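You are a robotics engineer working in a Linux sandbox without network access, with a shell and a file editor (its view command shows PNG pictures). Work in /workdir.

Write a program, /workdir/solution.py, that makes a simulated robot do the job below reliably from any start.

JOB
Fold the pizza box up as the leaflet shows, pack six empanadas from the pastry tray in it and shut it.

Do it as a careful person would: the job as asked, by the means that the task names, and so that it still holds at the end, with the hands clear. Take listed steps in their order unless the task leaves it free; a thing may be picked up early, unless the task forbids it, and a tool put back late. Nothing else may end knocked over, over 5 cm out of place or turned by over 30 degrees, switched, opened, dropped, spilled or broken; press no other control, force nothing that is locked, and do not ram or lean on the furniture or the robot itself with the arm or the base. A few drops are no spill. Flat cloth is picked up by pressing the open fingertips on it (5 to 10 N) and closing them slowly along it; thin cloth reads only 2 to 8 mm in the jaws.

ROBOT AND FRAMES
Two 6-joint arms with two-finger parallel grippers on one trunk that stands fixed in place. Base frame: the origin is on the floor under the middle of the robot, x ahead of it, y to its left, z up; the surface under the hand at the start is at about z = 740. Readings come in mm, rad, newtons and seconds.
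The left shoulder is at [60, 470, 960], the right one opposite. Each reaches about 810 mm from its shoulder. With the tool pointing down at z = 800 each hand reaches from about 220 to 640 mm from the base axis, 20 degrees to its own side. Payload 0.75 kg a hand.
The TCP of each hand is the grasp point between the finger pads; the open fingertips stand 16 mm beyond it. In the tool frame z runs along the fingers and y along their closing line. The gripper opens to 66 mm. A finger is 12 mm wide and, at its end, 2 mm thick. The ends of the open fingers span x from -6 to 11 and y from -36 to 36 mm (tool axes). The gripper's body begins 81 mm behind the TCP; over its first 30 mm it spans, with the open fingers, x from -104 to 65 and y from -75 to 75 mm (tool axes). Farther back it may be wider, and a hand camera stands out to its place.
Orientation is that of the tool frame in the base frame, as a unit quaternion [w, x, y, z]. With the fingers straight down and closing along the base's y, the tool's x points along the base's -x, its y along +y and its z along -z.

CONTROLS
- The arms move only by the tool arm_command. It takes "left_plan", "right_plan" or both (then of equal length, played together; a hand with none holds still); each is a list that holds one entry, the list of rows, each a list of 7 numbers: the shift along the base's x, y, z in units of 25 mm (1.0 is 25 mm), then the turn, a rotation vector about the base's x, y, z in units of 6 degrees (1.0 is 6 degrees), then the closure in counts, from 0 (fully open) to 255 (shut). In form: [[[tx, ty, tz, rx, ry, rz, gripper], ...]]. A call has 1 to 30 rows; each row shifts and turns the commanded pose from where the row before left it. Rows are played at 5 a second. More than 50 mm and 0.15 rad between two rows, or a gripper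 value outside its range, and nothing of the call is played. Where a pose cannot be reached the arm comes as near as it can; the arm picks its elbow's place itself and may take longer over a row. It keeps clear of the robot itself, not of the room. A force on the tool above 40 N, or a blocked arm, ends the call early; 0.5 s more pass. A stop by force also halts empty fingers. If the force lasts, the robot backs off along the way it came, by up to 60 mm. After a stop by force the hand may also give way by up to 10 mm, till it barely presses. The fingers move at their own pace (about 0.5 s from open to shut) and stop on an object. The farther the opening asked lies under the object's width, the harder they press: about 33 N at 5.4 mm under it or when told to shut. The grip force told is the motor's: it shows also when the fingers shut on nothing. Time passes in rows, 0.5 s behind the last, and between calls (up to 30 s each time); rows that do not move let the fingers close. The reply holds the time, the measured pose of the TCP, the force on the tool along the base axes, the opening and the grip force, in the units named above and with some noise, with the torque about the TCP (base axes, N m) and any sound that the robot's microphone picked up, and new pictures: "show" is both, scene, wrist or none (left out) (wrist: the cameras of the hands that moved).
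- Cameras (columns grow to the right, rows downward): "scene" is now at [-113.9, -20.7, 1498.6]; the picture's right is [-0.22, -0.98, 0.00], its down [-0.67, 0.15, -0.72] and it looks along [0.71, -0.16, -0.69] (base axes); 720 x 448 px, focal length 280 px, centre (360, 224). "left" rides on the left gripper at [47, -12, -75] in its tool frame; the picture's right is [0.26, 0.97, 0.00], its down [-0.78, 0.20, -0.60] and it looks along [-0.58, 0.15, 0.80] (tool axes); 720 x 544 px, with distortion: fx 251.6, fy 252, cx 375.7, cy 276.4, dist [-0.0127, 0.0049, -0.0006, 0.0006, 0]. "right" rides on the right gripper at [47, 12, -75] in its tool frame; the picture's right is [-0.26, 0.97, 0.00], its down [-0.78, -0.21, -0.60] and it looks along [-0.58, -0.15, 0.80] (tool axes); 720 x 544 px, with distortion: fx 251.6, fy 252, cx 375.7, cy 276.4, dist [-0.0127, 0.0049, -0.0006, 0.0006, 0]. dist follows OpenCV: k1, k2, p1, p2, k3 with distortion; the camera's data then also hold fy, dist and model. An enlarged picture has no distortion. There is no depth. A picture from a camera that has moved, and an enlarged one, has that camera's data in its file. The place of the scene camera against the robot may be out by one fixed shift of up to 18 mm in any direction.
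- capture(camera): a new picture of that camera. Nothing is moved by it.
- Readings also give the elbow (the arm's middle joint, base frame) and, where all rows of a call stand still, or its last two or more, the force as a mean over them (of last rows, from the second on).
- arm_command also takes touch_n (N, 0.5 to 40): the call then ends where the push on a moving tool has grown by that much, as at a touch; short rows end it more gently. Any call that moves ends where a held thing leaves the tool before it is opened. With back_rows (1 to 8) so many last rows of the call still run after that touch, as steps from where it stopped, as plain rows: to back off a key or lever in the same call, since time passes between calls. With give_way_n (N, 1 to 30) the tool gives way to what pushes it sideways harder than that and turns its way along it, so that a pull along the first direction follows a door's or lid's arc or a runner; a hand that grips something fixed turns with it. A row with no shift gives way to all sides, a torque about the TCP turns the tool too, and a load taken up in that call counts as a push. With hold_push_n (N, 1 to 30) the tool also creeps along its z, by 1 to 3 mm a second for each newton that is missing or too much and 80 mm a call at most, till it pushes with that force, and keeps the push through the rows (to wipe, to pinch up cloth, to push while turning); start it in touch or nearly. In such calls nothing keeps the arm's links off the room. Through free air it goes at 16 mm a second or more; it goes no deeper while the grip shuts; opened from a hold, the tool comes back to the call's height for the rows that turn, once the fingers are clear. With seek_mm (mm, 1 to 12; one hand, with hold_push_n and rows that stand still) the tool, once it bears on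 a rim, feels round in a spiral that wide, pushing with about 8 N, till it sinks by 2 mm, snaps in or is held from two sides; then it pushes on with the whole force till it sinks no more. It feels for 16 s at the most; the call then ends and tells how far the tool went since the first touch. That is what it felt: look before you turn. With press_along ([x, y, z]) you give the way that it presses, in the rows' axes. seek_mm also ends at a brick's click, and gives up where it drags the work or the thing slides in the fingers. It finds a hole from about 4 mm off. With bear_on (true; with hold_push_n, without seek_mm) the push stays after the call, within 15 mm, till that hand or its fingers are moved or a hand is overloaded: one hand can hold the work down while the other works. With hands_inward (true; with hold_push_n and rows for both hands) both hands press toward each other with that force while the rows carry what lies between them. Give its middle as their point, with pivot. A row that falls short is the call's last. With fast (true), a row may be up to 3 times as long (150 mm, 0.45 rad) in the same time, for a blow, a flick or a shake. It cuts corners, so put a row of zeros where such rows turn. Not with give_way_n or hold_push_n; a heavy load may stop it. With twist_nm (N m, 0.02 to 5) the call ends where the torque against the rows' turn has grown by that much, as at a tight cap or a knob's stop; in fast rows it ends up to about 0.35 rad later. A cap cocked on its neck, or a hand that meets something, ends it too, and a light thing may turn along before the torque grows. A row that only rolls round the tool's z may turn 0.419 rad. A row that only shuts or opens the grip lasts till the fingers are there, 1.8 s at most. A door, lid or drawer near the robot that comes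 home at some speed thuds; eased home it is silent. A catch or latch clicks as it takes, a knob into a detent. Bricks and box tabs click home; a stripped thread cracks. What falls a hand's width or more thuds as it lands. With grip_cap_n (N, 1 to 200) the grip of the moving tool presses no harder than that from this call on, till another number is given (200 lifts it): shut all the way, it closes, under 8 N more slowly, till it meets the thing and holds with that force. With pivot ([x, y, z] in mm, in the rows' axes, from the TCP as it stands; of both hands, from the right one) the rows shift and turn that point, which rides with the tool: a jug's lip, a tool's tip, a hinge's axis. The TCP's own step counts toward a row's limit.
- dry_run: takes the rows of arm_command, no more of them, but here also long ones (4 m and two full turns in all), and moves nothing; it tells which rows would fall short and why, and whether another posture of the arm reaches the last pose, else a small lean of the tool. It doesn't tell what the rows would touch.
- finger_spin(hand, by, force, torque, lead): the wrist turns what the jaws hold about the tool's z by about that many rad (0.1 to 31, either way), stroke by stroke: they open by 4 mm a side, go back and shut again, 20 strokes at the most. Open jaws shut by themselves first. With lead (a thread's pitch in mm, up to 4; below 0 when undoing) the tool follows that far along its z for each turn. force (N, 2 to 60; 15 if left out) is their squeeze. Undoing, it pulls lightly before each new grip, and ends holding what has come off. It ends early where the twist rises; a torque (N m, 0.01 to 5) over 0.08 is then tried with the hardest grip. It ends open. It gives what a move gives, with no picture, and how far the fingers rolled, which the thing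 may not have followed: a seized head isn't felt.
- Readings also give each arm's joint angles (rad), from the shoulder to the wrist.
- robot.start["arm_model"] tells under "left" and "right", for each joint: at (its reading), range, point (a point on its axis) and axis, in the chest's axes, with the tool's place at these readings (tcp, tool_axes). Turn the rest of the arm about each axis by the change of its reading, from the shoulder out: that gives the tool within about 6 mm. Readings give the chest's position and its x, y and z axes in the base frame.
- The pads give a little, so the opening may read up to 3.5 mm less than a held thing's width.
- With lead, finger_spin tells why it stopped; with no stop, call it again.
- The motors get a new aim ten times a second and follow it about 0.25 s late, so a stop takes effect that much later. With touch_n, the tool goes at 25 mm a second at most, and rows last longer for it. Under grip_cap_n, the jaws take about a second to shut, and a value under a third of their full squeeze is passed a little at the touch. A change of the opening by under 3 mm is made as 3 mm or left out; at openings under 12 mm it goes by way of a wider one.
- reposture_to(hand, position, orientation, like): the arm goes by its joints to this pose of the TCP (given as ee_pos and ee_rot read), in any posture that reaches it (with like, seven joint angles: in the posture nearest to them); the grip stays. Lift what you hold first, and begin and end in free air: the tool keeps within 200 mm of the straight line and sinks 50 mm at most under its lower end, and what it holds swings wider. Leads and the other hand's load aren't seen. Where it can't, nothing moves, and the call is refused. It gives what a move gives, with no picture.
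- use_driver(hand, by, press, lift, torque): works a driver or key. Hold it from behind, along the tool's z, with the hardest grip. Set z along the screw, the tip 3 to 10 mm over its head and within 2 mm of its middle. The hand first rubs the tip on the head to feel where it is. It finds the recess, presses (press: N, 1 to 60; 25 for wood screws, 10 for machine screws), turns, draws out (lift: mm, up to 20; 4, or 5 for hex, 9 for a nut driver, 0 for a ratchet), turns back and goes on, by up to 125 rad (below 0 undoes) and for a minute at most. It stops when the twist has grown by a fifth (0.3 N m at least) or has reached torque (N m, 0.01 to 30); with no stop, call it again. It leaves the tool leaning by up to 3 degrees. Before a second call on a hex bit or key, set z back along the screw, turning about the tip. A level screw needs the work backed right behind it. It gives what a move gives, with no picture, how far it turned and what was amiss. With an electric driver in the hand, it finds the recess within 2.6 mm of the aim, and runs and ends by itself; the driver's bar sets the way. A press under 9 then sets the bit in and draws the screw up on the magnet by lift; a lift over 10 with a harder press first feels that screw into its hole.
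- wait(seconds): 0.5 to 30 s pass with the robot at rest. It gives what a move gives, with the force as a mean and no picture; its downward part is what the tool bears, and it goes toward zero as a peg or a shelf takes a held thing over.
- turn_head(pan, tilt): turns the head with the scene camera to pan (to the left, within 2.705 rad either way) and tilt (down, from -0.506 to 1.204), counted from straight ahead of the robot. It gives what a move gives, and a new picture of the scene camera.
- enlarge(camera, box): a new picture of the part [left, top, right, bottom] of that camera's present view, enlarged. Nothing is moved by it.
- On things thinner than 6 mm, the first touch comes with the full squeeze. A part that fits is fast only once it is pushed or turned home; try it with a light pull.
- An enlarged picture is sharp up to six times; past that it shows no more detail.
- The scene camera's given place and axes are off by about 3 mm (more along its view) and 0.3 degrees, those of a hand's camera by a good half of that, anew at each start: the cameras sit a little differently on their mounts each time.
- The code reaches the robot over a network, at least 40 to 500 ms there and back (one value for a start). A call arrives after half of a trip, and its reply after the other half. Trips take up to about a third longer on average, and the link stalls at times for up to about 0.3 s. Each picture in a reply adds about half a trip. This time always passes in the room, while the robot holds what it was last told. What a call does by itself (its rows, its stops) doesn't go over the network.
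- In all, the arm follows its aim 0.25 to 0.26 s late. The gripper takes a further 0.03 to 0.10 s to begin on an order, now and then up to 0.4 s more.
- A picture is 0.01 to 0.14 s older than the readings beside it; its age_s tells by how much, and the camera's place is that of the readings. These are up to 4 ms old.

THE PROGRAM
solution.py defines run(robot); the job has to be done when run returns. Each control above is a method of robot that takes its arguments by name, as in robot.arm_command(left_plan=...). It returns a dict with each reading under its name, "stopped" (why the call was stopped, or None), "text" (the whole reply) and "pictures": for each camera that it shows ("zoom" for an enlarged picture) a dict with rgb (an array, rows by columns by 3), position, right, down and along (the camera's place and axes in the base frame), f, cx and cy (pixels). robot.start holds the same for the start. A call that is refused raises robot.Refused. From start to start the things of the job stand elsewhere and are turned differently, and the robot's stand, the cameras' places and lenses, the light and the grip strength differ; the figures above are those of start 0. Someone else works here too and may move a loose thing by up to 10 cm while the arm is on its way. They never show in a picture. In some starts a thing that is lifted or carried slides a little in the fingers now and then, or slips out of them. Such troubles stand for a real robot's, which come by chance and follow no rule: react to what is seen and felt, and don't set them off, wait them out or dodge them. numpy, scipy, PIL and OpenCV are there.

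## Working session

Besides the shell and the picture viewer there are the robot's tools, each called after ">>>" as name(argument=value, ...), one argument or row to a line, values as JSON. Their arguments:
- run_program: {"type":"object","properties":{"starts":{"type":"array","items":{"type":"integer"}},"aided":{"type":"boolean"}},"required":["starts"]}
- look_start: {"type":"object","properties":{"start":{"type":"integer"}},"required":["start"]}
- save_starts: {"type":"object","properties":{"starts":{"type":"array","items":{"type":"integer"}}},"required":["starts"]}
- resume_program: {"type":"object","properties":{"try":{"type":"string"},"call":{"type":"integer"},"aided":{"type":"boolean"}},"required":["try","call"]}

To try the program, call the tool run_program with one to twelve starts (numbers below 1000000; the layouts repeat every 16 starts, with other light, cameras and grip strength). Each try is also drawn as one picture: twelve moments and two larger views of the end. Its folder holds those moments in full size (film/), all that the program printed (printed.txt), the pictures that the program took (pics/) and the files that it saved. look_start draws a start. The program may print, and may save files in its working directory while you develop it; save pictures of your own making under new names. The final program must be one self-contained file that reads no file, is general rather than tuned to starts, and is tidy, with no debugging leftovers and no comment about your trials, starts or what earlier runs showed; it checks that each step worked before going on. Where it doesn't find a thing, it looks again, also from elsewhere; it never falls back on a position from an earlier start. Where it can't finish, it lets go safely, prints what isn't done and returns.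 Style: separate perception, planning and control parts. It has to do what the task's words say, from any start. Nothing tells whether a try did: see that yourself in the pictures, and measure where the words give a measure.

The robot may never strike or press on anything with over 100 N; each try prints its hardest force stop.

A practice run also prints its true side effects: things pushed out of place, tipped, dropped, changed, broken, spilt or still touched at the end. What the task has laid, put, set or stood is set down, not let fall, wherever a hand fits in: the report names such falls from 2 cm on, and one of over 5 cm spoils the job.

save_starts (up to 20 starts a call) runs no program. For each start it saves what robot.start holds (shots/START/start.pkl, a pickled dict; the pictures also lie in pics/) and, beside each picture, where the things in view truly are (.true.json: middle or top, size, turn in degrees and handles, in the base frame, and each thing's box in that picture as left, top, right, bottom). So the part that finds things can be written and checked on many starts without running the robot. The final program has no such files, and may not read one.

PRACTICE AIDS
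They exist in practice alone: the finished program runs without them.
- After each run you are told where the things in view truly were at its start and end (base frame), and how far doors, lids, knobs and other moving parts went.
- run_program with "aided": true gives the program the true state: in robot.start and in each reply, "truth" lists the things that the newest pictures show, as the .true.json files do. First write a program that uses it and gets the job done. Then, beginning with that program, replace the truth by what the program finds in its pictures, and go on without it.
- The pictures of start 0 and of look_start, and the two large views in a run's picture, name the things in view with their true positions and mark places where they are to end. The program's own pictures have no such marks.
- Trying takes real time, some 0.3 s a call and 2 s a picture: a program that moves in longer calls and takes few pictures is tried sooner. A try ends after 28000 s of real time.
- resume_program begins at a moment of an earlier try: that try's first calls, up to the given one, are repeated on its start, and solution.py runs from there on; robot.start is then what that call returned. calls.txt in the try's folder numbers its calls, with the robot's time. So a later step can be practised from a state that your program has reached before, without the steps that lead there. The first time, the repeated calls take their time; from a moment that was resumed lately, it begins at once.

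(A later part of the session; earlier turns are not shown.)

```bash
cd /workdir; ls; ls src dev; wc -l src/*.py dev/*.py; cat src/10_geometry.py src/20_box.py src/30_view.py
```

```text
__pycache__
dev
pics
runs
shots
solution.py
src
start0
v
dev:
base.py
c1.py
c2.py
c3.py
c4.py
ctl.py
data.py
e1.py
e10.py
e11.py
e12.py
e13.py
e14.py
e15.py
e16.py
e17.py
e18.py
e19.py
e2.py
e20.py
e21.py
e22.py
e23.py
e24.py
e25.py
e26.py
e27.py
e28.py
e29.py
e3.py
e30.py
e31.py
e32.py
e33.py
e34.py
e35.py
e36.py
e37.py
e38.py
e39.py
e4.py
e40.py
e41.py
e42.py
e5.py
e6.py
e7.py
e8.py
e9.py
flat.py
g1.py
g2.py
harness.py
k1.py
kin.py
mk.sh
r1.py
r2.py
r3.py
sheet.py
show.sh
sk.py
t1.py
top.py
util.py

src:
10_geometry.py
20_box.py
30_view.py
    68 src/10_geometry.py
   124 src/20_box.py
   159 src/30_view.py
    43 dev/base.py
     9 dev/c1.py
    45 dev/c2.py
     7 dev/c3.py
    15 dev/c4.py
   101 dev/ctl.py
    40 dev/data.py
    26 dev/e1.py
    26 dev/e10.py
    33 dev/e11.py
    10 dev/e12.py
    38 dev/e13.py
    37 dev/e14.py
     9 dev/e15.py
    25 dev/e16.py
    30 dev/e17.py
    10 dev/e18.py
    12 dev/e19.py
    22 dev/e2.py
    10 dev/e20.py
    31 dev/e21.py
    25 dev/e22.py
     8 dev/e23.py
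     9 dev/e24.py
    18 dev/e25.py
    21 dev/e26.py
    11 dev/e27.py
     7 dev/e28.py
     7 dev/e29.py
    33 dev/e3.py
     4 dev/e30.py
    14 dev/e31.py
    17 dev/e32.py
    17 dev/e33.py
    10 dev/e34.py
    20 dev/e35.py
    13 dev/e36.py
    20 dev/e37.py
    11 dev/e38.py
     7 dev/e39.py
    18 dev/e4.py
    18 dev/e40.py
    14 dev/e41.py
    21 dev/e42.py
    24 dev/e5.py
    25 dev/e6.py
    19 dev/e7.py
    20 dev/e8.py
    20 dev/e9.py
    65 dev/flat.py
    35 dev/g1.py
    18 dev/g2.py
    67 dev/harness.py
    23 dev/k1.py
    29 dev/kin.py
     8 dev/r1.py
    13 dev/r2.py
    22 dev/r3.py
    13 dev/sheet.py
   321 dev/sk.py
    27 dev/t1.py
    12 dev/top.py
    25 dev/util.py
  2059 total
"""Folds a pizza box from its flat blank, packs six empanadas in it and shuts it.

Parts: geometry, box model, perception, arm control, planning, job.
Lengths are in mm, forces in N, and angles in degrees unless they are joint angles.
"""
import copy
import itertools

import cv2
import numpy as np
from scipy.ndimage import map_coordinates
from scipy.optimize import least_squares
from scipy.spatial.transform import Rotation

TABLE = 740.0
UP = np.array([0.0, 0.0, 1.0])
DOWN = np.diag([-1.0, 1.0, -1.0])       # fingers down, closing along y
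norm = np.linalg.norm


class Failure(Exception):
    """A step of the job could not be done."""


# =============================================================================
# Geometry
# =============================================================================

def cos(angle):
    return np.cos(np.radians(angle))


def sin(angle):
    return np.sin(np.radians(angle))


def rx(angle):
    c, s = cos(angle), sin(angle)
    return np.array([[1, 0, 0], [0, c, -s], [0, s, c]])


def ry(angle):
    c, s = cos(angle), sin(angle)
    return np.array([[c, 0, s], [0, 1, 0], [-s, 0, c]])


def rz(angle):
    c, s = cos(angle), sin(angle)
    return np.array([[c, -s, 0], [s, c, 0], [0, 0, 1]])


def rotvec(matrix):
    return Rotation.from_matrix(matrix).as_rotvec()


def rotation(vector):
    return cv2.Rodrigues(np.asarray(vector, float))[0]


def wrap(angle, period=360.0):
    return (angle + period / 2) % period - period / 2


def swing(angle):
    """Direction, as (inward, up), of a panel that has been folded up by this angle."""
    return np.array([-cos(angle), sin(angle)])


# =============================================================================
# Box model
#
# Box frame: origin under the middle of the base, +Y toward the front wall,
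# +X toward the far side. Panels are given as they lie in the flat blank.
# =============================================================================

CARD = 3.0
SIDE_X, EAR_Y, WALL_Y, WING_X = 126.5, 108.2, 111.6, 122.0
WALL, TOP, INNER, LID, SIDE, WING, FLAP = 49.3, 6.6, 47.0, 213.1, 49.5, 40.3, 41.2
TOP_Y = WALL_Y + WALL
INNER_Y = TOP_Y + TOP
FLAP_Y = -(WALL_Y + WALL + LID)


class Panel:
    """A stiff piece of card, hinged to its parent, with points along its outline."""

    def __init__(self, parent, hinge, out, outline, creases):
        self.parent = parent
        self.hinge = np.array([*hinge, CARD / 2])
        self.out = np.array([*out, 0.0])
        self.axis = np.cross(self.out, UP)
        self.outline = np.array(outline, float)
        self.length = float(((self.outline - hinge) @ out).max())
        ends = np.roll(self.outline, -1, axis=0)
        sense = np.sign(cv2.contourArea(self.outline.astype(np.float32), True))
        points, normals, cut = [], [], []
        for i, (a, b) in enumerate(zip(self.outline, ends)):
            size = norm(b - a)
            for t in np.linspace(2.5, size - 2.5, int(size / 6) + 1) / size if size > 9 else []:
                points.append(a + t * (b - a))
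                normals.append(sense * np.array([b[1] - a[1], a[0] - b[0]]) / size)
                cut.append(i not in creases)
        self.points, self.normals = np.reshape(points, (-1, 2)), np.reshape(normals, (-1, 2))
        self.cut = np.array(cut, bool)
        hull = cv2.convexHull(self.outline.astype(np.float32))[:, 0].astype(float)
        sides = np.roll(hull, -1, axis=0) - hull
        self.bounds = np.c_[sides[:, 1], -sides[:, 0]] / norm(sides, axis=1)[:, None]
        self.limits = np.sum(self.bounds * hull, axis=1)


def make_panels():
    def mirrored(half):
        return half + [(-x, y) for x, y in reversed(half)]

    panels = {"base": Panel(None, (0, 0), (1, 0),
                            mirrored([(SIDE_X, -WALL_Y), (SIDE_X, WALL_Y)]), range(4))}
    for name, s in (("far", 1), ("near", -1)):
        panels[name + " side"] = Panel(
            "base", (s * SIDE_X, 0), (s, 0),
            [(s * SIDE_X, -EAR_Y), (s * 176, -EAR_Y), (s * 176, EAR_Y), (s * SIDE_X, EAR_Y)],
            (0, 2, 3))
        for end, e, tip, shoulder in (("front", 1, 167.9, 147.7), ("back", -1, 163.2, 144.4)):
            outline = [(130.5, EAR_Y), (130.5, tip), (164.2, tip), (174.1, shoulder), (174.1, EAR_Y)]
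            panels[f"{name} {end} ear"] = Panel(name + " side", (s * SIDE_X, e * EAR_Y), (0, e),
                                                [(s * x, e * y) for x, y in outline], (4,))
    panels["front wall"] = Panel("base", (0, WALL_Y), (0, 1),
                                 mirrored([(128.7, WALL_Y), (128.7, TOP_Y)]), (1, 3))
    panels["wall top"] = Panel("front wall", (0, TOP_Y), (0, 1),
                               mirrored([(124.4, TOP_Y), (124.4, INNER_Y)]), (1, 3))
    panels["inner wall"] = Panel(
        "wall top", (0, INNER_Y), (0, 1),
        mirrored([(124.4, INNER_Y), (121.7, 214.3), (88, 214.3), (86, 217.4), (57, 217.4),
                  (55, 214.5)]), (11,))
    panels["back wall"] = Panel("base", (0, -WALL_Y), (0, -1),
                                mirrored([(127.6, -WALL_Y), (127.6, -TOP_Y)]), (1, 3))
    panels["lid"] = Panel("back wall", (0, -TOP_Y), (0, -1),
                          mirrored([(WING_X, -TOP_Y), (WING_X, FLAP_Y)]), range(4))
    for name, s in (("far", 1), ("near", -1)):
        outline = [(WING_X, -166.4), (132, -173), (147, -185.5), (162.3, -210), (162.3, -353),
                   (WING_X, -367.9)]
        panels[name + " wing"] = Panel("lid", (s * WING_X, 0), (s, 0),
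                                       [(s * x, y) for x, y in outline], (5,))
    panels["flap"] = Panel("lid", (0, FLAP_Y), (0, -1),
                           mirrored([(116.5, FLAP_Y), (105, FLAP_Y - FLAP)]), (3,))
    return panels


PANELS = make_panels()


class Box:
    """Where the box stands (x, y, yaw) and how far each of its creases is folded."""

    def __init__(self, x, y, yaw):
        self.state = {"x": x, "y": y, "yaw": yaw, **dict.fromkeys(PANELS, 0.0)}

    def __getitem__(self, name):
        return self.state[name]

    def changed(self, values):
        box = copy.copy(self)
        box.state = {**self.state, **values}
        return box

    @property
    def origin(self):
        return np.array([self["x"], self["y"], TABLE])

    @property
    def axes(self):
        return rz(self["yaw"])

    def at(self, x, y, z):
        return self.origin + self.axes @ [x, y, z]

    def local(self, point):
        return (point - self.origin) @ self.axes

    def frames(self):
        """For each panel, the turn and shift that take it from the flat blank to its place."""
        frames = {None: (self.axes, self.origin)}
        for name, panel in PANELS.items():
            turn, shift = frames[panel.parent]
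            fold = rotation(panel.axis * np.radians(self[name]))
            frames[name] = (turn @ fold, shift + turn @ (panel.hinge - fold @ panel.hinge))
        return [frames[name] for name in PANELS]

    def outlines(self):
        return [np.c_[panel.outline, np.full(len(panel.outline), CARD / 2)] @ turn.T + shift
                for panel, (turn, shift) in zip(PANELS.values(), self.frames())]


# =============================================================================
# Perception
# =============================================================================

PLATE_SHADOW = 240.0    # the robot's own plate hides the table nearer than this from its head
STEP = 0.16             # least fall in tone across the card's edge


class View:
    """A picture with its camera. Its tone is high on white card, low on wood and cut edges."""

    def __init__(self, picture, fixed=False):
        self.fixed = fixed
        self.position = np.array(picture["position"], float)
        self.axes = np.array([picture[name] for name in ("right", "down", "along")], float).T
        self.focal = np.array([picture["f"], picture.get("fy") or picture["f"]], float)
        self.centre = np.array([picture["cx"], picture["cy"]], float)
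        self.dist = np.array(picture.get("dist") or np.zeros(5), float)
        rgb = cv2.GaussianBlur(picture["rgb"].astype(np.float32), (0, 0), 0.6)
        red, blue = np.log(rgb[..., 0] + 8), np.log(rgb[..., 2] + 8)
        self.chroma = blue - red
        self.tone = blue - 0.6 * red
        bright = rgb.max(axis=2)
        dark = (bright < 0.36 * np.percentile(bright, 92)).astype(np.uint8)
        self.dark = cv2.morphologyEx(dark, cv2.MORPH_OPEN, np.ones((7, 7), np.uint8))
        self.hidden = cv2.dilate(self.dark, np.ones((7, 7), np.uint8))

    def moved(self, error):
        """The same picture, from a camera shifted by error[:3] and turned by error[3:]."""
        view = copy.copy(self)
        view.position = self.position + error[:3]
        view.axes = rotation(np.radians(error[3:])) @ self.axes
        return view

    def project(self, points):
        local = (points - self.position) @ self.axes
        x, y = np.moveaxis(local[..., :2] / np.maximum(local[..., 2:], 1e-3), -1, 0)
        k1, k2, p1, p2, _ = self.dist
        r2 = np.minimum(x * x + y * y, 5.0)
        gain = 1 + k1 * r2 + k2 * r2 * r2
        return self.centre + self.focal * np.stack(
            [x * gain + 2 * p1 * x * y + p2 * (r2 + 2 * x * x),
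             y * gain + 2 * p2 * x * y + p1 * (r2 + 2 * y * y)], axis=-1)

    def onto(self, points, z):
        """Where the lines of sight through these points meet the level z."""
        rays = points - self.position
        return self.position + rays * (z - self.position[2]) / np.minimum(rays[..., 2:], -1e-3)

    def sample(self, image, pixels, outside=0.0, order=1):
        return map_coordinates(image, [pixels[..., 1], pixels[..., 0]], order=order, cval=outside)


class Edges:
    """Those points of the box's outline at which a view should show a white face ending."""

    def __init__(self, box, view, clear=2.5):
        frames = box.frames()
        panel, flat, out, cut, slant = [], [], [], [], []
        for i, (p, (turn, shift)) in enumerate(zip(PANELS.values(), frames)):
            eye = (view.position - shift) @ turn
            points = np.c_[p.points, np.full(len(p.points), CARD * (eye[2] > CARD / 2))]
            rays = eye - points
            size = norm(rays, axis=1)
            band = CARD * np.sum(rays[:, :2] * p.normals, axis=1) / size ** 2 * view.focal[0]
            panel += [i] * len(points)
            flat.append(points)
            out.append(np.c_[p.normals, np.zeros(len(points))])
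            cut.append(p.cut & (band > 1.2))
            slant.append(abs(rays[:, 2]) / size)
        self.panel, self.flat = np.array(panel), np.vstack(flat)
        points = self.points(box)
        out = np.einsum("nij,nj->ni", np.array([f[0] for f in frames])[self.panel], np.vstack(out))
        along = np.cross(out, np.array([f[0][:, 2] for f in frames])[self.panel])
        pixels = view.project(points)
        tangent = view.project(points + 0.5 * along) - pixels
        normal = np.c_[tangent[:, 1], -tangent[:, 0]] / (norm(tangent, axis=1)[:, None] + 1e-9)
        scale = np.sum((view.project(points + 0.5 * out) - pixels) * normal, axis=1) * 2
        beyond = points + out * np.minimum(clear / (abs(scale) + 1e-9), 25)[:, None]
        keep = (self.cover(points, frames, view, 1.0) > 0.985) & (np.concatenate(slant) > 0.15)
        keep &= np.concatenate(cut) | np.isinf(self.cover(beyond, frames, view, 0.0))
        keep &= (points - view.position) @ view.axes[:, 2] > 30
        keep &= view.sample(view.hidden, pixels, 1, 0) == 0
        if view.fixed:
            keep &= view.onto(points, TABLE)[:, 0] > PLATE_SHADOW
        self.panel, self.flat, self.pixels = self.panel[keep], self.flat[keep], pixels[keep]
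        self.normal = (normal * np.sign(scale)[:, None])[keep]
        self.view = view

    def cover(self, points, frames, view, margin):
        """Share of the way from the camera to each point at which another panel is met."""
        nearest = np.full(len(points), np.inf)
        for i, (p, (turn, shift)) in enumerate(zip(PANELS.values(), frames)):
            eye, rays = (view.position - shift) @ turn, (points - view.position) @ turn
            share = (CARD / 2 - eye[2]) / np.where(rays[:, 2] == 0, 1e-9, rays[:, 2])
            spot = eye[:2] + share[:, None] * rays[:, :2]
            met = (spot @ p.bounds.T < p.limits + margin).all(axis=1) & (share > 0)
            nearest = np.where(met & (self.panel != i), np.minimum(nearest, share), nearest)
        return nearest

    def points(self, box):
        turns, shifts = (np.array(part)[self.panel] for part in zip(*box.frames()))
        return np.einsum("nij,nj->ni", turns, self.flat) + shifts

    def search(self, reach, shift=(0, 0)):
        """Offset and strength of the best fall in tone within reach, along each normal."""
        offsets = np.arange(-reach - 1.5, reach + 1.6, 0.5)
        line = (self.pixels + shift)[:, None] + offsets[:, None] * self.normal[:, None]
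        tone = self.view.sample(self.view.tone, line)
        fall = tone[:, :-4] - tone[:, 4:]
        fall[self.view.sample(self.view.hidden, line, 1, 0)[:, 2:-2] > 0] = 0
        offsets = offsets[2:-2]
        best = 1 + np.argmax((fall * (1 - 0.4 * (offsets / (reach + 1)) ** 2))[:, 1:-1], axis=1)
        before, peak, after = (fall[np.arange(len(best)), best + k] for k in (-1, 0, 1))
        fine = 0.25 * (before - after) / np.minimum(before - 2 * peak + after, -1e-6)
        return offsets[best] + np.clip(fine, -0.5, 0.5), peak * (peak >= np.maximum(before, after))

    def support(self, reach=1.5):
        """For each point, from 0 to 1, how well the picture shows an edge there."""
        return np.clip(self.search(reach)[1] / STEP - 0.5, 0, 1)


def fit(box, views, names, slack, reaches=(12, 6, 3, 2)):
    """Fits the named values of the box, and the views' cameras, to the edges in the pictures.

    slack holds, for each view, None or how far its camera may be out (mm, degrees).
    """
    loose = [i for i, s in enumerate(slack) if s]
    spread = np.array([30.0] * len(names) + [v for i in loose for v in np.repeat(slack[i], 3)])
    start = np.array([box[name] for name in names])

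    def unpack(x):
        errors = dict(zip(loose, x[len(names):].reshape(-1, 6)))
        return (box.changed(dict(zip(names, start + x[:len(names)]))),
                [view.moved(errors[i]) if i in errors else view for i, view in enumerate(views)])

    x = np.zeros(len(spread))
    for reach in reaches:
        trial, cameras = unpack(x)
        edges = [Edges(trial, view, max(2.5, reach / 2)) for view in cameras]
        found = [e.search(reach) for e in edges]

        def misfit(x):
            trial, cameras = unpack(x)
            return np.concatenate([
                (np.sum((view.project(e.points(trial)) - e.pixels) * e.normal, axis=1) - offset)
                [strength > STEP] for view, e, (offset, strength) in zip(cameras, edges, found)])

        error = misfit(x)
        slope = np.stack([(misfit(x + 0.01 * unit) - error) / 0.01 for unit in np.eye(len(x))], 1)
        step = np.zeros(len(x))
        for width in np.geomspace(reach, max(0.5, reach / 5), 5):
            weight = 0.2 / (1 + ((error + slope @ step) / width) ** 2) / max(0.5, reach / 5) ** 2
            step = -np.linalg.solve(slope.T @ (weight[:, None] * slope) + np.diag(spread ** -2),
                                    slope.T @ (weight * error) + x / spread ** 2)
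        x = x + step
    return unpack(x)
```

```bash
cd /workdir; cat dev/base.py dev/ctl.py dev/data.py dev/t1.py dev/mk.sh
```

```text
import numpy as np, cv2, pickle
from scipy.spatial.transform import Rotation as Rot
np.set_printoptions(precision=2,suppress=True,linewidth=200)
def rx(a): c,s=np.cos(a),np.sin(a); return np.array([[1,0,0],[0,c,-s],[0,s,c]])
def ry(a): c,s=np.cos(a),np.sin(a); return np.array([[c,0,s],[0,1,0],[-s,0,c]])
def rz(a): c,s=np.cos(a),np.sin(a); return np.array([[c,-s,0],[s,c,0],[0,0,1]])
def rv(R): return Rot.from_matrix(R).as_rotvec()
def mat(v): return Rot.from_rotvec(v).as_matrix()
def quat(q): return Rot.from_quat([q[1],q[2],q[3],q[0]]).as_matrix()
rad=np.radians; deg=np.degrees
DOWN=np.diag([-1.,1,-1])
SIGN={'left':-1,'right':1}
def shoulder(h): return np.array([60.,-470.*SIGN[h],960.])
QMIN=np.array([-3.054,-1.815,0.035,-3.054,-1.832,-3.054]); QMAX=np.array([3.054,1.2217,3.106,3.054,2.199,3.054])
def fk(h,q,jac=False):
    s=SIGN[h]; p=shoulder(h); P=[p,p]; R=rz(s*q[0]); A=[np.array([0,0,s*1.]),R[:,1]]
    R=R@ry(q[1]); p=p+R@[59.55,0,300]; P.append(p); A.append(R[:,1])
    R=R@ry(q[2]); p=p+R@[0,0,300]; P.append(p); A.append(s*R[:,2])
    R=R@rz(s*q[3]); P.append(p); A.append(R[:,1])
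    R=R@ry(q[4]); p=p+R@[0,0,199.7]; P.append(p); A.append(s*R[:,2])
    R=R@rz(s*q[5])
    if jac:
        P=np.array(P);A=np.array(A)
        return p,R,np.vstack([np.cross(A,p-P).T,A.T]),P
    return p,R
def ik(h,p,R,flip=False):
    s=SIGN[h]; w=np.asarray(p)-199.7*R[:,2]-shoulder(h)
    psi=np.arctan2(w[1],w[0]); r=np.hypot(w[0],w[1]); d=np.linalg.norm(w)
    L1=np.hypot(59.55,300); off=np.arctan2(59.55,300)
    c=(d*d-L1*L1-300**2)/(2*L1*300)
    if abs(c)>1: return None
    e=np.arccos(c); a=np.arctan2(r,w[2])-np.arctan2(300*np.sin(e),L1+300*np.cos(e))
    q2=a-off; q3=e+off
    W=(rz(psi)@ry(q2+q3)).T@R
    b=np.arccos(np.clip(W[2,2],-1,1)); a1=np.arctan2(W[1,2],W[0,2]); a3=np.arctan2(W[2,1],-W[2,0])
    if flip: b=-b; a1-=np.pi*np.sign(a1); a3-=np.pi*np.sign(a3)
    return np.array([s*psi,q2,q3,s*a1,b,s*a3])
def qof(r,h): return np.array(r[h+'_joint angles'])[[0,1,3,4,5,6]]
def pose(r,h): return np.array(r[h+'_ee_pos'],float),quat(r[h+'_ee_rot'])
def rows_between(p0,R0,p1,R1,g,step=30,turn=0.12,n=None):
    d=np.asarray(p1)-p0; w=rv(R1@R0.T)
    n=n or max(1,int(np.ceil(max(np.linalg.norm(d)/step,np.linalg.norm(w)/turn))))
    return [[*map(float,d/n/25),*map(float,deg(w)/n/6),float(g)]]*n
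def gravity(h,q):
    p,R,J,P=fk(h,q,True); tau=np.zeros(6)
    for pt,n,m in (((P[1]+P[2])/2,2,.8),((P[2]+P[3])/2,3,.6),(P[3],3,.4),(P[3]+R[:,2]*100,6,.8)):
        tau[:n]+=m*np.sum(J[3:,:n].T*np.cross(pt-P[:n],[0,0,-1]),1)
    return tau/[1,700,450,60,60,30]
LAG0=rad([.17,.3,.42,.16,.2,.2]); LAG1=rad([0,.75,0,0,0,0]); SAG=rad([0,1.15,.35,.35,.25,0])
KP=np.array([180,205,230,70,120,30.])
class Arm:
    def __init__(s,S,h,par):
        s.S=S; s.h=h; s.dq=rad(par[:6]); s.base=np.array(par[6:9]); s.flex=rad(np.r_[0,par[9:13],0])
        s.q=qof(S.r,h); s.sg=np.zeros(6); s.cmd=fk(h,s.q-SAG*gravity(h,s.q)); s.gap=66.; s.bias=(np.zeros(3),np.eye(3)); s.flip=False; s.W=np.zeros(6); s.load=np.zeros(6)
        s.goal=s.true()
    def q_read(s):
        p,R=pose(s.S.r,s.h); q=qof(s.S.r,s.h); p0,R0,J,_=fk(s.h,q,True)
        e=np.r_[p-p0,rv(R@R0.T)*100]; J=J*np.r_[1,1,1,100,100,100][:,None]*np.r_[1,1,1,.01,.01,.01][:,None]
        return q+np.linalg.solve(J[:3].T@J[:3]+np.eye(6)*1e4,J[:3].T@e[:3])
    def true(s):
        q=s.q_read(); p,R=fk(s.h,q+s.dq+s.flex*gravity(s.h,q)); return p+s.base,R
    def joints(s,p,R):
        qs=[ik(s.h,p-s.base,R,f) for f in (False,True)]
        qs=[q for q in qs if q is not None and (q>QMIN+.04).all() and (q<QMAX-.04).all()]
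        if not qs: raise RuntimeError(f'out of reach {p} {ik(s.h,p-s.base,R)}')
        q=min(qs,key=lambda q:abs(q-s.q).sum())
        return q-s.dq-s.flex*gravity(s.h,q)
    def row(s,q,gap,W=None):
        if W is not None: s.W=W
        p,R,J,_=fk(s.h,q,True); load=(J[:3].T@s.W[:3]/1000+J[3:].T@s.W[3:])/KP
        s.sg=np.clip(s.sg+(q+load-s.q-s.load)/rad(.08),-1,1); s.q=q; s.load=load; tau=gravity(s.h,q)
        qc=q+(LAG0+LAG1*abs(tau-load*KP/7.3))*s.sg-SAG*tau+load
        p,R=fk(s.h,qc); p=p-s.bias[0]; R=R@s.bias[1].T
        d=p-s.cmd[0]; w=rv(R@s.cmd[1].T); n=int(max(np.linalg.norm(d)/48,np.linalg.norm(w)/.148))+1
        s.cmd=(p,R); s.gap=gap
        return [[*map(float,d/25/n),*map(float,deg(w)/6/n),counts(gap)]]*n
    def rows(s,way,step=25,turn=.1,hold=1):
        rows=[]
        for w in way:
            p,R,g=w[:3]; p0,R0=s.goal; g0=s.gap; d=p-p0; a=rv(R@R0.T); W0=s.W; W=w[3] if len(w)>3 else np.zeros(6)
            n=max(1,int(np.ceil(max(np.linalg.norm(d)/step,np.linalg.norm(a)/turn,np.linalg.norm((W-W0)[:3])/8))))
            for i in range(1,n+1): rows+=s.row(s.joints(p0+d*i/n,mat(a*i/n)@R0),g0+(g-g0)*i/n,W0+(W-W0)*i/n)
            s.goal=(np.array(p,float),R)
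        return rows+[[0]*6+[counts(s.gap)]]*hold
    def play(s,rows,show=None,**k):
        for i in range(0,len(rows),30):
            kk=dict(k)
            if show and i+30>=len(rows): kk['show']=show
            r=s.S.call(**{s.h+'_plan':[rows[i:i+30]]},**kk)
            if r['stopped']:
                s.cmd=pose(r,s.h); s.bias=(np.zeros(3),np.eye(3)); s.q=s.q_read(); s.goal=s.true(); s.W=np.zeros(6); s.load=np.zeros(6); break
        return r
    def learn(s):
        p,R=fk(s.h,s.q_read()); p0,R0=fk(s.h,s.q)
        s.bias=(s.bias[0]+p-p0,R0.T@R@s.bias[1])
    def go(s,way,step=25,turn=.1,hold=1,free=False,**k):
        r=s.play(s.rows(way,step,turn,hold),**k)
        if free and not r['stopped']: s.learn()
        return r
    def travel(s,p,R,gap=None,hold=1,**k):
        q0=s.joints(*s.goal); q1=s.joints(p,R); gap=s.gap if gap is None else gap; n=2
        while True:
            pp=[fk(s.h,q0+(q1-q0)*i/n) for i in range(n+1)]
            if all(np.linalg.norm(a[0]-b[0])<30 and np.linalg.norm(rv(a[1]@b[1].T))<.12 for a,b in zip(pp,pp[1:])): break
            n+=1
        rows=sum((s.row(q0+(q1-q0)*i/n,gap) for i in range(1,n+1)),[]); s.goal=(np.array(p,float),R)
        r=s.play(rows+[[0]*6+[counts(gap)]]*hold,**k)
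        if not r['stopped']: s.learn()
        return r
    def tips(s):
        p,R=s.true(); g=s.S.r[s.h+'_finger_gap']; return p+R@[0,-g/2,16],p+R@[0,g/2,16]
PAR={(0,'right'):[-.6,0,.3,1.2,3.2,-1.9,9,.3,.4,0,-.7,.2,0],(0,'left'):[1.2,.1,1,-2.7,1.1,0,7.2,.9,3,.3,-1.3,.2,.2],
 (7,'right'):[.4,.8,-.7,-2.4,.5,-1.9,-2.2,2.5,1.1,-.2,.1,.3,-.2],(7,'left'):[.8,0,1.2,-2.3,-.3,-.9,0,-.2,4,.3,-1.4,.2,.4]}
PIV={'pizza box':(0,0),'back wall':(0,-111.6),'front wall':(0,111.6),'left side':(126.5,0),'right side':(-126.5,0)}
def truebox(S,r=None):
    r=r or S.call('capture',camera='scene'); a=[];b=[];dirs=[]
    for t in r['truth']:
        n=t['name'].replace('pizza box ','')
        if n in PIV: a.append(PIV[n]); b.append(t.get('pivot',t['centre'])[:2])
        if n=='pizza box': y0=t['yaw']+180
    a=np.array(a,float);b=np.array(b,float);a0,b0=a.mean(0),b.mean(0);Hh=(a-a0).T@(b-b0)
    y=np.arctan2(Hh[0,1]-Hh[1,0],Hh[0,0]+Hh[1,1]) if len(a)>2 else rad(y0)
    return np.r_[b0-rz(y)[:2,:2]@a0,740],deg(y)
PAR[1,'right']=[-.7,-.5,1.4,2,-1.9,.9,-6,-2.4,-1.2,.2,-1.4,-.3,0]; PAR[1,'left']=[.1,.3,.4,-.2,-1.1,.7,-2.4,2,5.8,0,-.3,.1,.2]
def calibrate(A,org,yaw,views=None):
    S=A.S; h=A.h; B=rz(rad(yaw)); L=[]
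    views=views or [((20,40,170),0,0,0),((0,60,130),0,-20,70),((60,-60,150),15,10,-60),((-20,-100,150),-15,0,40),((-80,60,140),0,20,0),((-40,0,200),20,-10,-30)]
    for a,tx,ty,tz in views:
        R=rx(rad(tx))@ry(rad(ty))@rz(rad(tz))@DOWN
        c=A.travel(org+B@a,R,hold=2,show='wrist')['pictures'][h]
        p,R=pose(S.r,h); pt,Rt=A.true(); dR=Rt@R.T
        x0=np.r_[pt+dR@(c['position']-p)-c['position'],rv(dR)]
        x,res,*_=fit(c,org,yaw,x=x0)
        pt=c['position']+x[:3]+mat(x[3:])@(p-c['position']); Rt=mat(x[3:])@R
        if np.median(abs(res))<.4 and len(res)>90: L.append((A.q_read(),pt,Rt))
        def f(z):
            out=[]
            for q,pt,Rt in L:
                p,R=fk(h,q+rad(z[:6])+rad(np.r_[0,z[9:13],0])*gravity(h,q))
                out+=[p+z[6:9]+R@z[13:16]-pt,200*rv(R@Rt.T)]
            return np.r_[np.concatenate(out),z/np.r_[1,1,1,3,3,3,8,8,4,.3,1,.3,.3,1.5,1.5,2.5]*.7]
        z=least_squares(f,np.zeros(16),loss='soft_l1').x
        A.dq=rad(z[:6]); A.base=z[6:9]; A.flex=rad(np.r_[0,z[9:13],0]); A.goal=fk(h,A.q+A.dq+A.flex*gravity(h,A.q)); A.goal=(A.goal[0]+A.base,A.goal[1])
    print('cal',len(L),z,'rms',np.sqrt(np.mean(f(z)[:-16]**2)).round(2))
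import sys,glob,json,pickle,re; sys.path.insert(0,'/workdir/dev')
import numpy as np
from PIL import Image
def src(*pats):
    g={}
    for f in sorted(glob.glob('/workdir/src/[0-9]*.py')): exec(compile(open(f).read(),f,'exec'),g)
    return g
def loadpic(p):
    c=json.load(open(p[:-4]+'.json')); c['rgb']=np.array(Image.open(p).convert('RGB')); return c
NAME={'left':'far','right':'near'}
def myname(n):
    n=n.replace('pizza box ','').replace('lid wing','wing').replace('lid flap','flap')
    return ' '.join(NAME.get(w,w) for w in n.split())
PIV={'pizza box':(0,0),'back wall':(0,-111.6),'front wall':(0,111.6),'far side':(126.5,0),'near side':(-126.5,0)}
def truepose(T):
    a=[];b=[];y0=None
    for t in T:
        n=myname(t['name'])
        if n in PIV: a.append(PIV[n]); b.append(t.get('pivot',t['centre'])[:2])
        if n=='pizza box': y0=t['yaw']+180
    if len(a)<3: return None
    a=np.array(a,float);b=np.array(b,float);a0,b0=a.mean(0),b.mean(0);H=(a-a0).T@(b-b0); y=np.arctan2(H[0,1]-H[1,0],H[0,0]+H[1,1])
    c,s=np.cos(y),np.sin(y); o=b0-np.array([[c,-s],[s,c]])@a0
    return o[0],o[1],np.degrees(y)
def items(run):
    log=pickle.load(open(run+'/log.pkl','rb')); files={}
    for f in sorted(glob.glob(run+'/pics/*.json')):
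        if 'true' in f: continue
        c=json.load(open(f)); files.setdefault(f.split('_')[-1][:-5],[]).append((f[:-5]+'.png',np.array(c['position'])))
    st={}; last=None; out=[]
    for j,(n,k,r,P) in enumerate(log):
        if 'right_ee_pos' in r: last=r
        T=r.get('truth',[]); st.update({myname(t['name']):t['now'] for t in T if 'now' in t}); p=truepose(T)
        if p: st.update(zip(('x','y','yaw'),p))
        for cam,c in P.items():
            L=files.get(cam,[])
            while L:
                f,pos=L.pop(0)
                if np.abs(pos-np.array(c['position'])).max()<.06: out.append([f,cam,last,dict(st),j]); break
    return out
from data import *
globals().update({k:v for k,v in src().items() if not k.startswith('__')})
import base as b0, time
exec(open('/workdir/dev/ctl.py').read().split('LAG0')[0],b0.__dict__)
par=pickle.load(open('/workdir/runs/046_start3/ck_flap.pkl','rb'))[0]
def camtrue(c,r):
    q=b0.qof(r,'right'); p,R=b0.pose(r,'right'); p0,R0=b0.fk('right',q); pt,Rt=b0.fk('right',q+par['dq']+par['flex']*b0.gravity('right',q)); pt=pt+par['base']+p-p0
    v=View(c); dR=Rt@R0.T; v.position=pt+dR@(v.position-p); v.axes=dR@v.axes; return v
def draw(box,v,rgb):
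    im=np.ascontiguousarray(rgb[...,::-1]); e=Edges(box,v); s=e.support()
    for p,k in zip(e.pixels,s): cv2.circle(im,tuple(int(round(a*4)) for a in p),5,(0,200,0) if k>.5 else (0,0,255),-1,shift=2)
    return im,e,s
if __name__=='__main__':
    ims=[]; acc={}; state={}
    for run in ('036','039','046'):
        it=items(f'/workdir/runs/{run}_start3')
        for i,(f,cam,r,st,j) in enumerate(it):
            state.update(st)
            if cam!='right' or 'x' not in state: continue
            nxt=[a for a in it[i:i+4] if a[1]=='scene' and a[4]<=j+3]
            if not nxt: continue
            s2={**state,**nxt[0][3]}
            c=loadpic(f); v=camtrue(c,r); box=Box(0,0,0).changed(s2); t=time.time()
            bx,(v2,)=fit(box,[v],[],[(3,1)]); dt=time.time()-t
            im,e,s=draw(box,v2,c['rgb']); ims.append(im); off,stg=e.search(3)
            print(f[-26:],len(s),s.mean().round(2),(v2.position-v.position).round(1),np.degrees(rotvec(v2.axes@v.axes.T)).round(1),np.median(abs(off[stg>STEP])).round(2),round(dt,2))
    ims=ims[::max(1,len(ims)//6)][:6]; cv2.imwrite('/workdir/v/s.png',cv2.resize(np.vstack([np.hstack(ims[:3]),np.hstack(ims[3:6])]),None,fx=.75,fy=.75,interpolation=cv2.INTER_AREA))
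#!/bin/bash
# mk.sh exp.py
cd /workdir
( cat dev/base.py; sed -n '3,/^if __name__/p' dev/flat.py | head -n -1; cat dev/harness.py dev/ctl.py dev/sk.py; cat dev/$1 ) > solution.py
python3 -m py_compile solution.py
```

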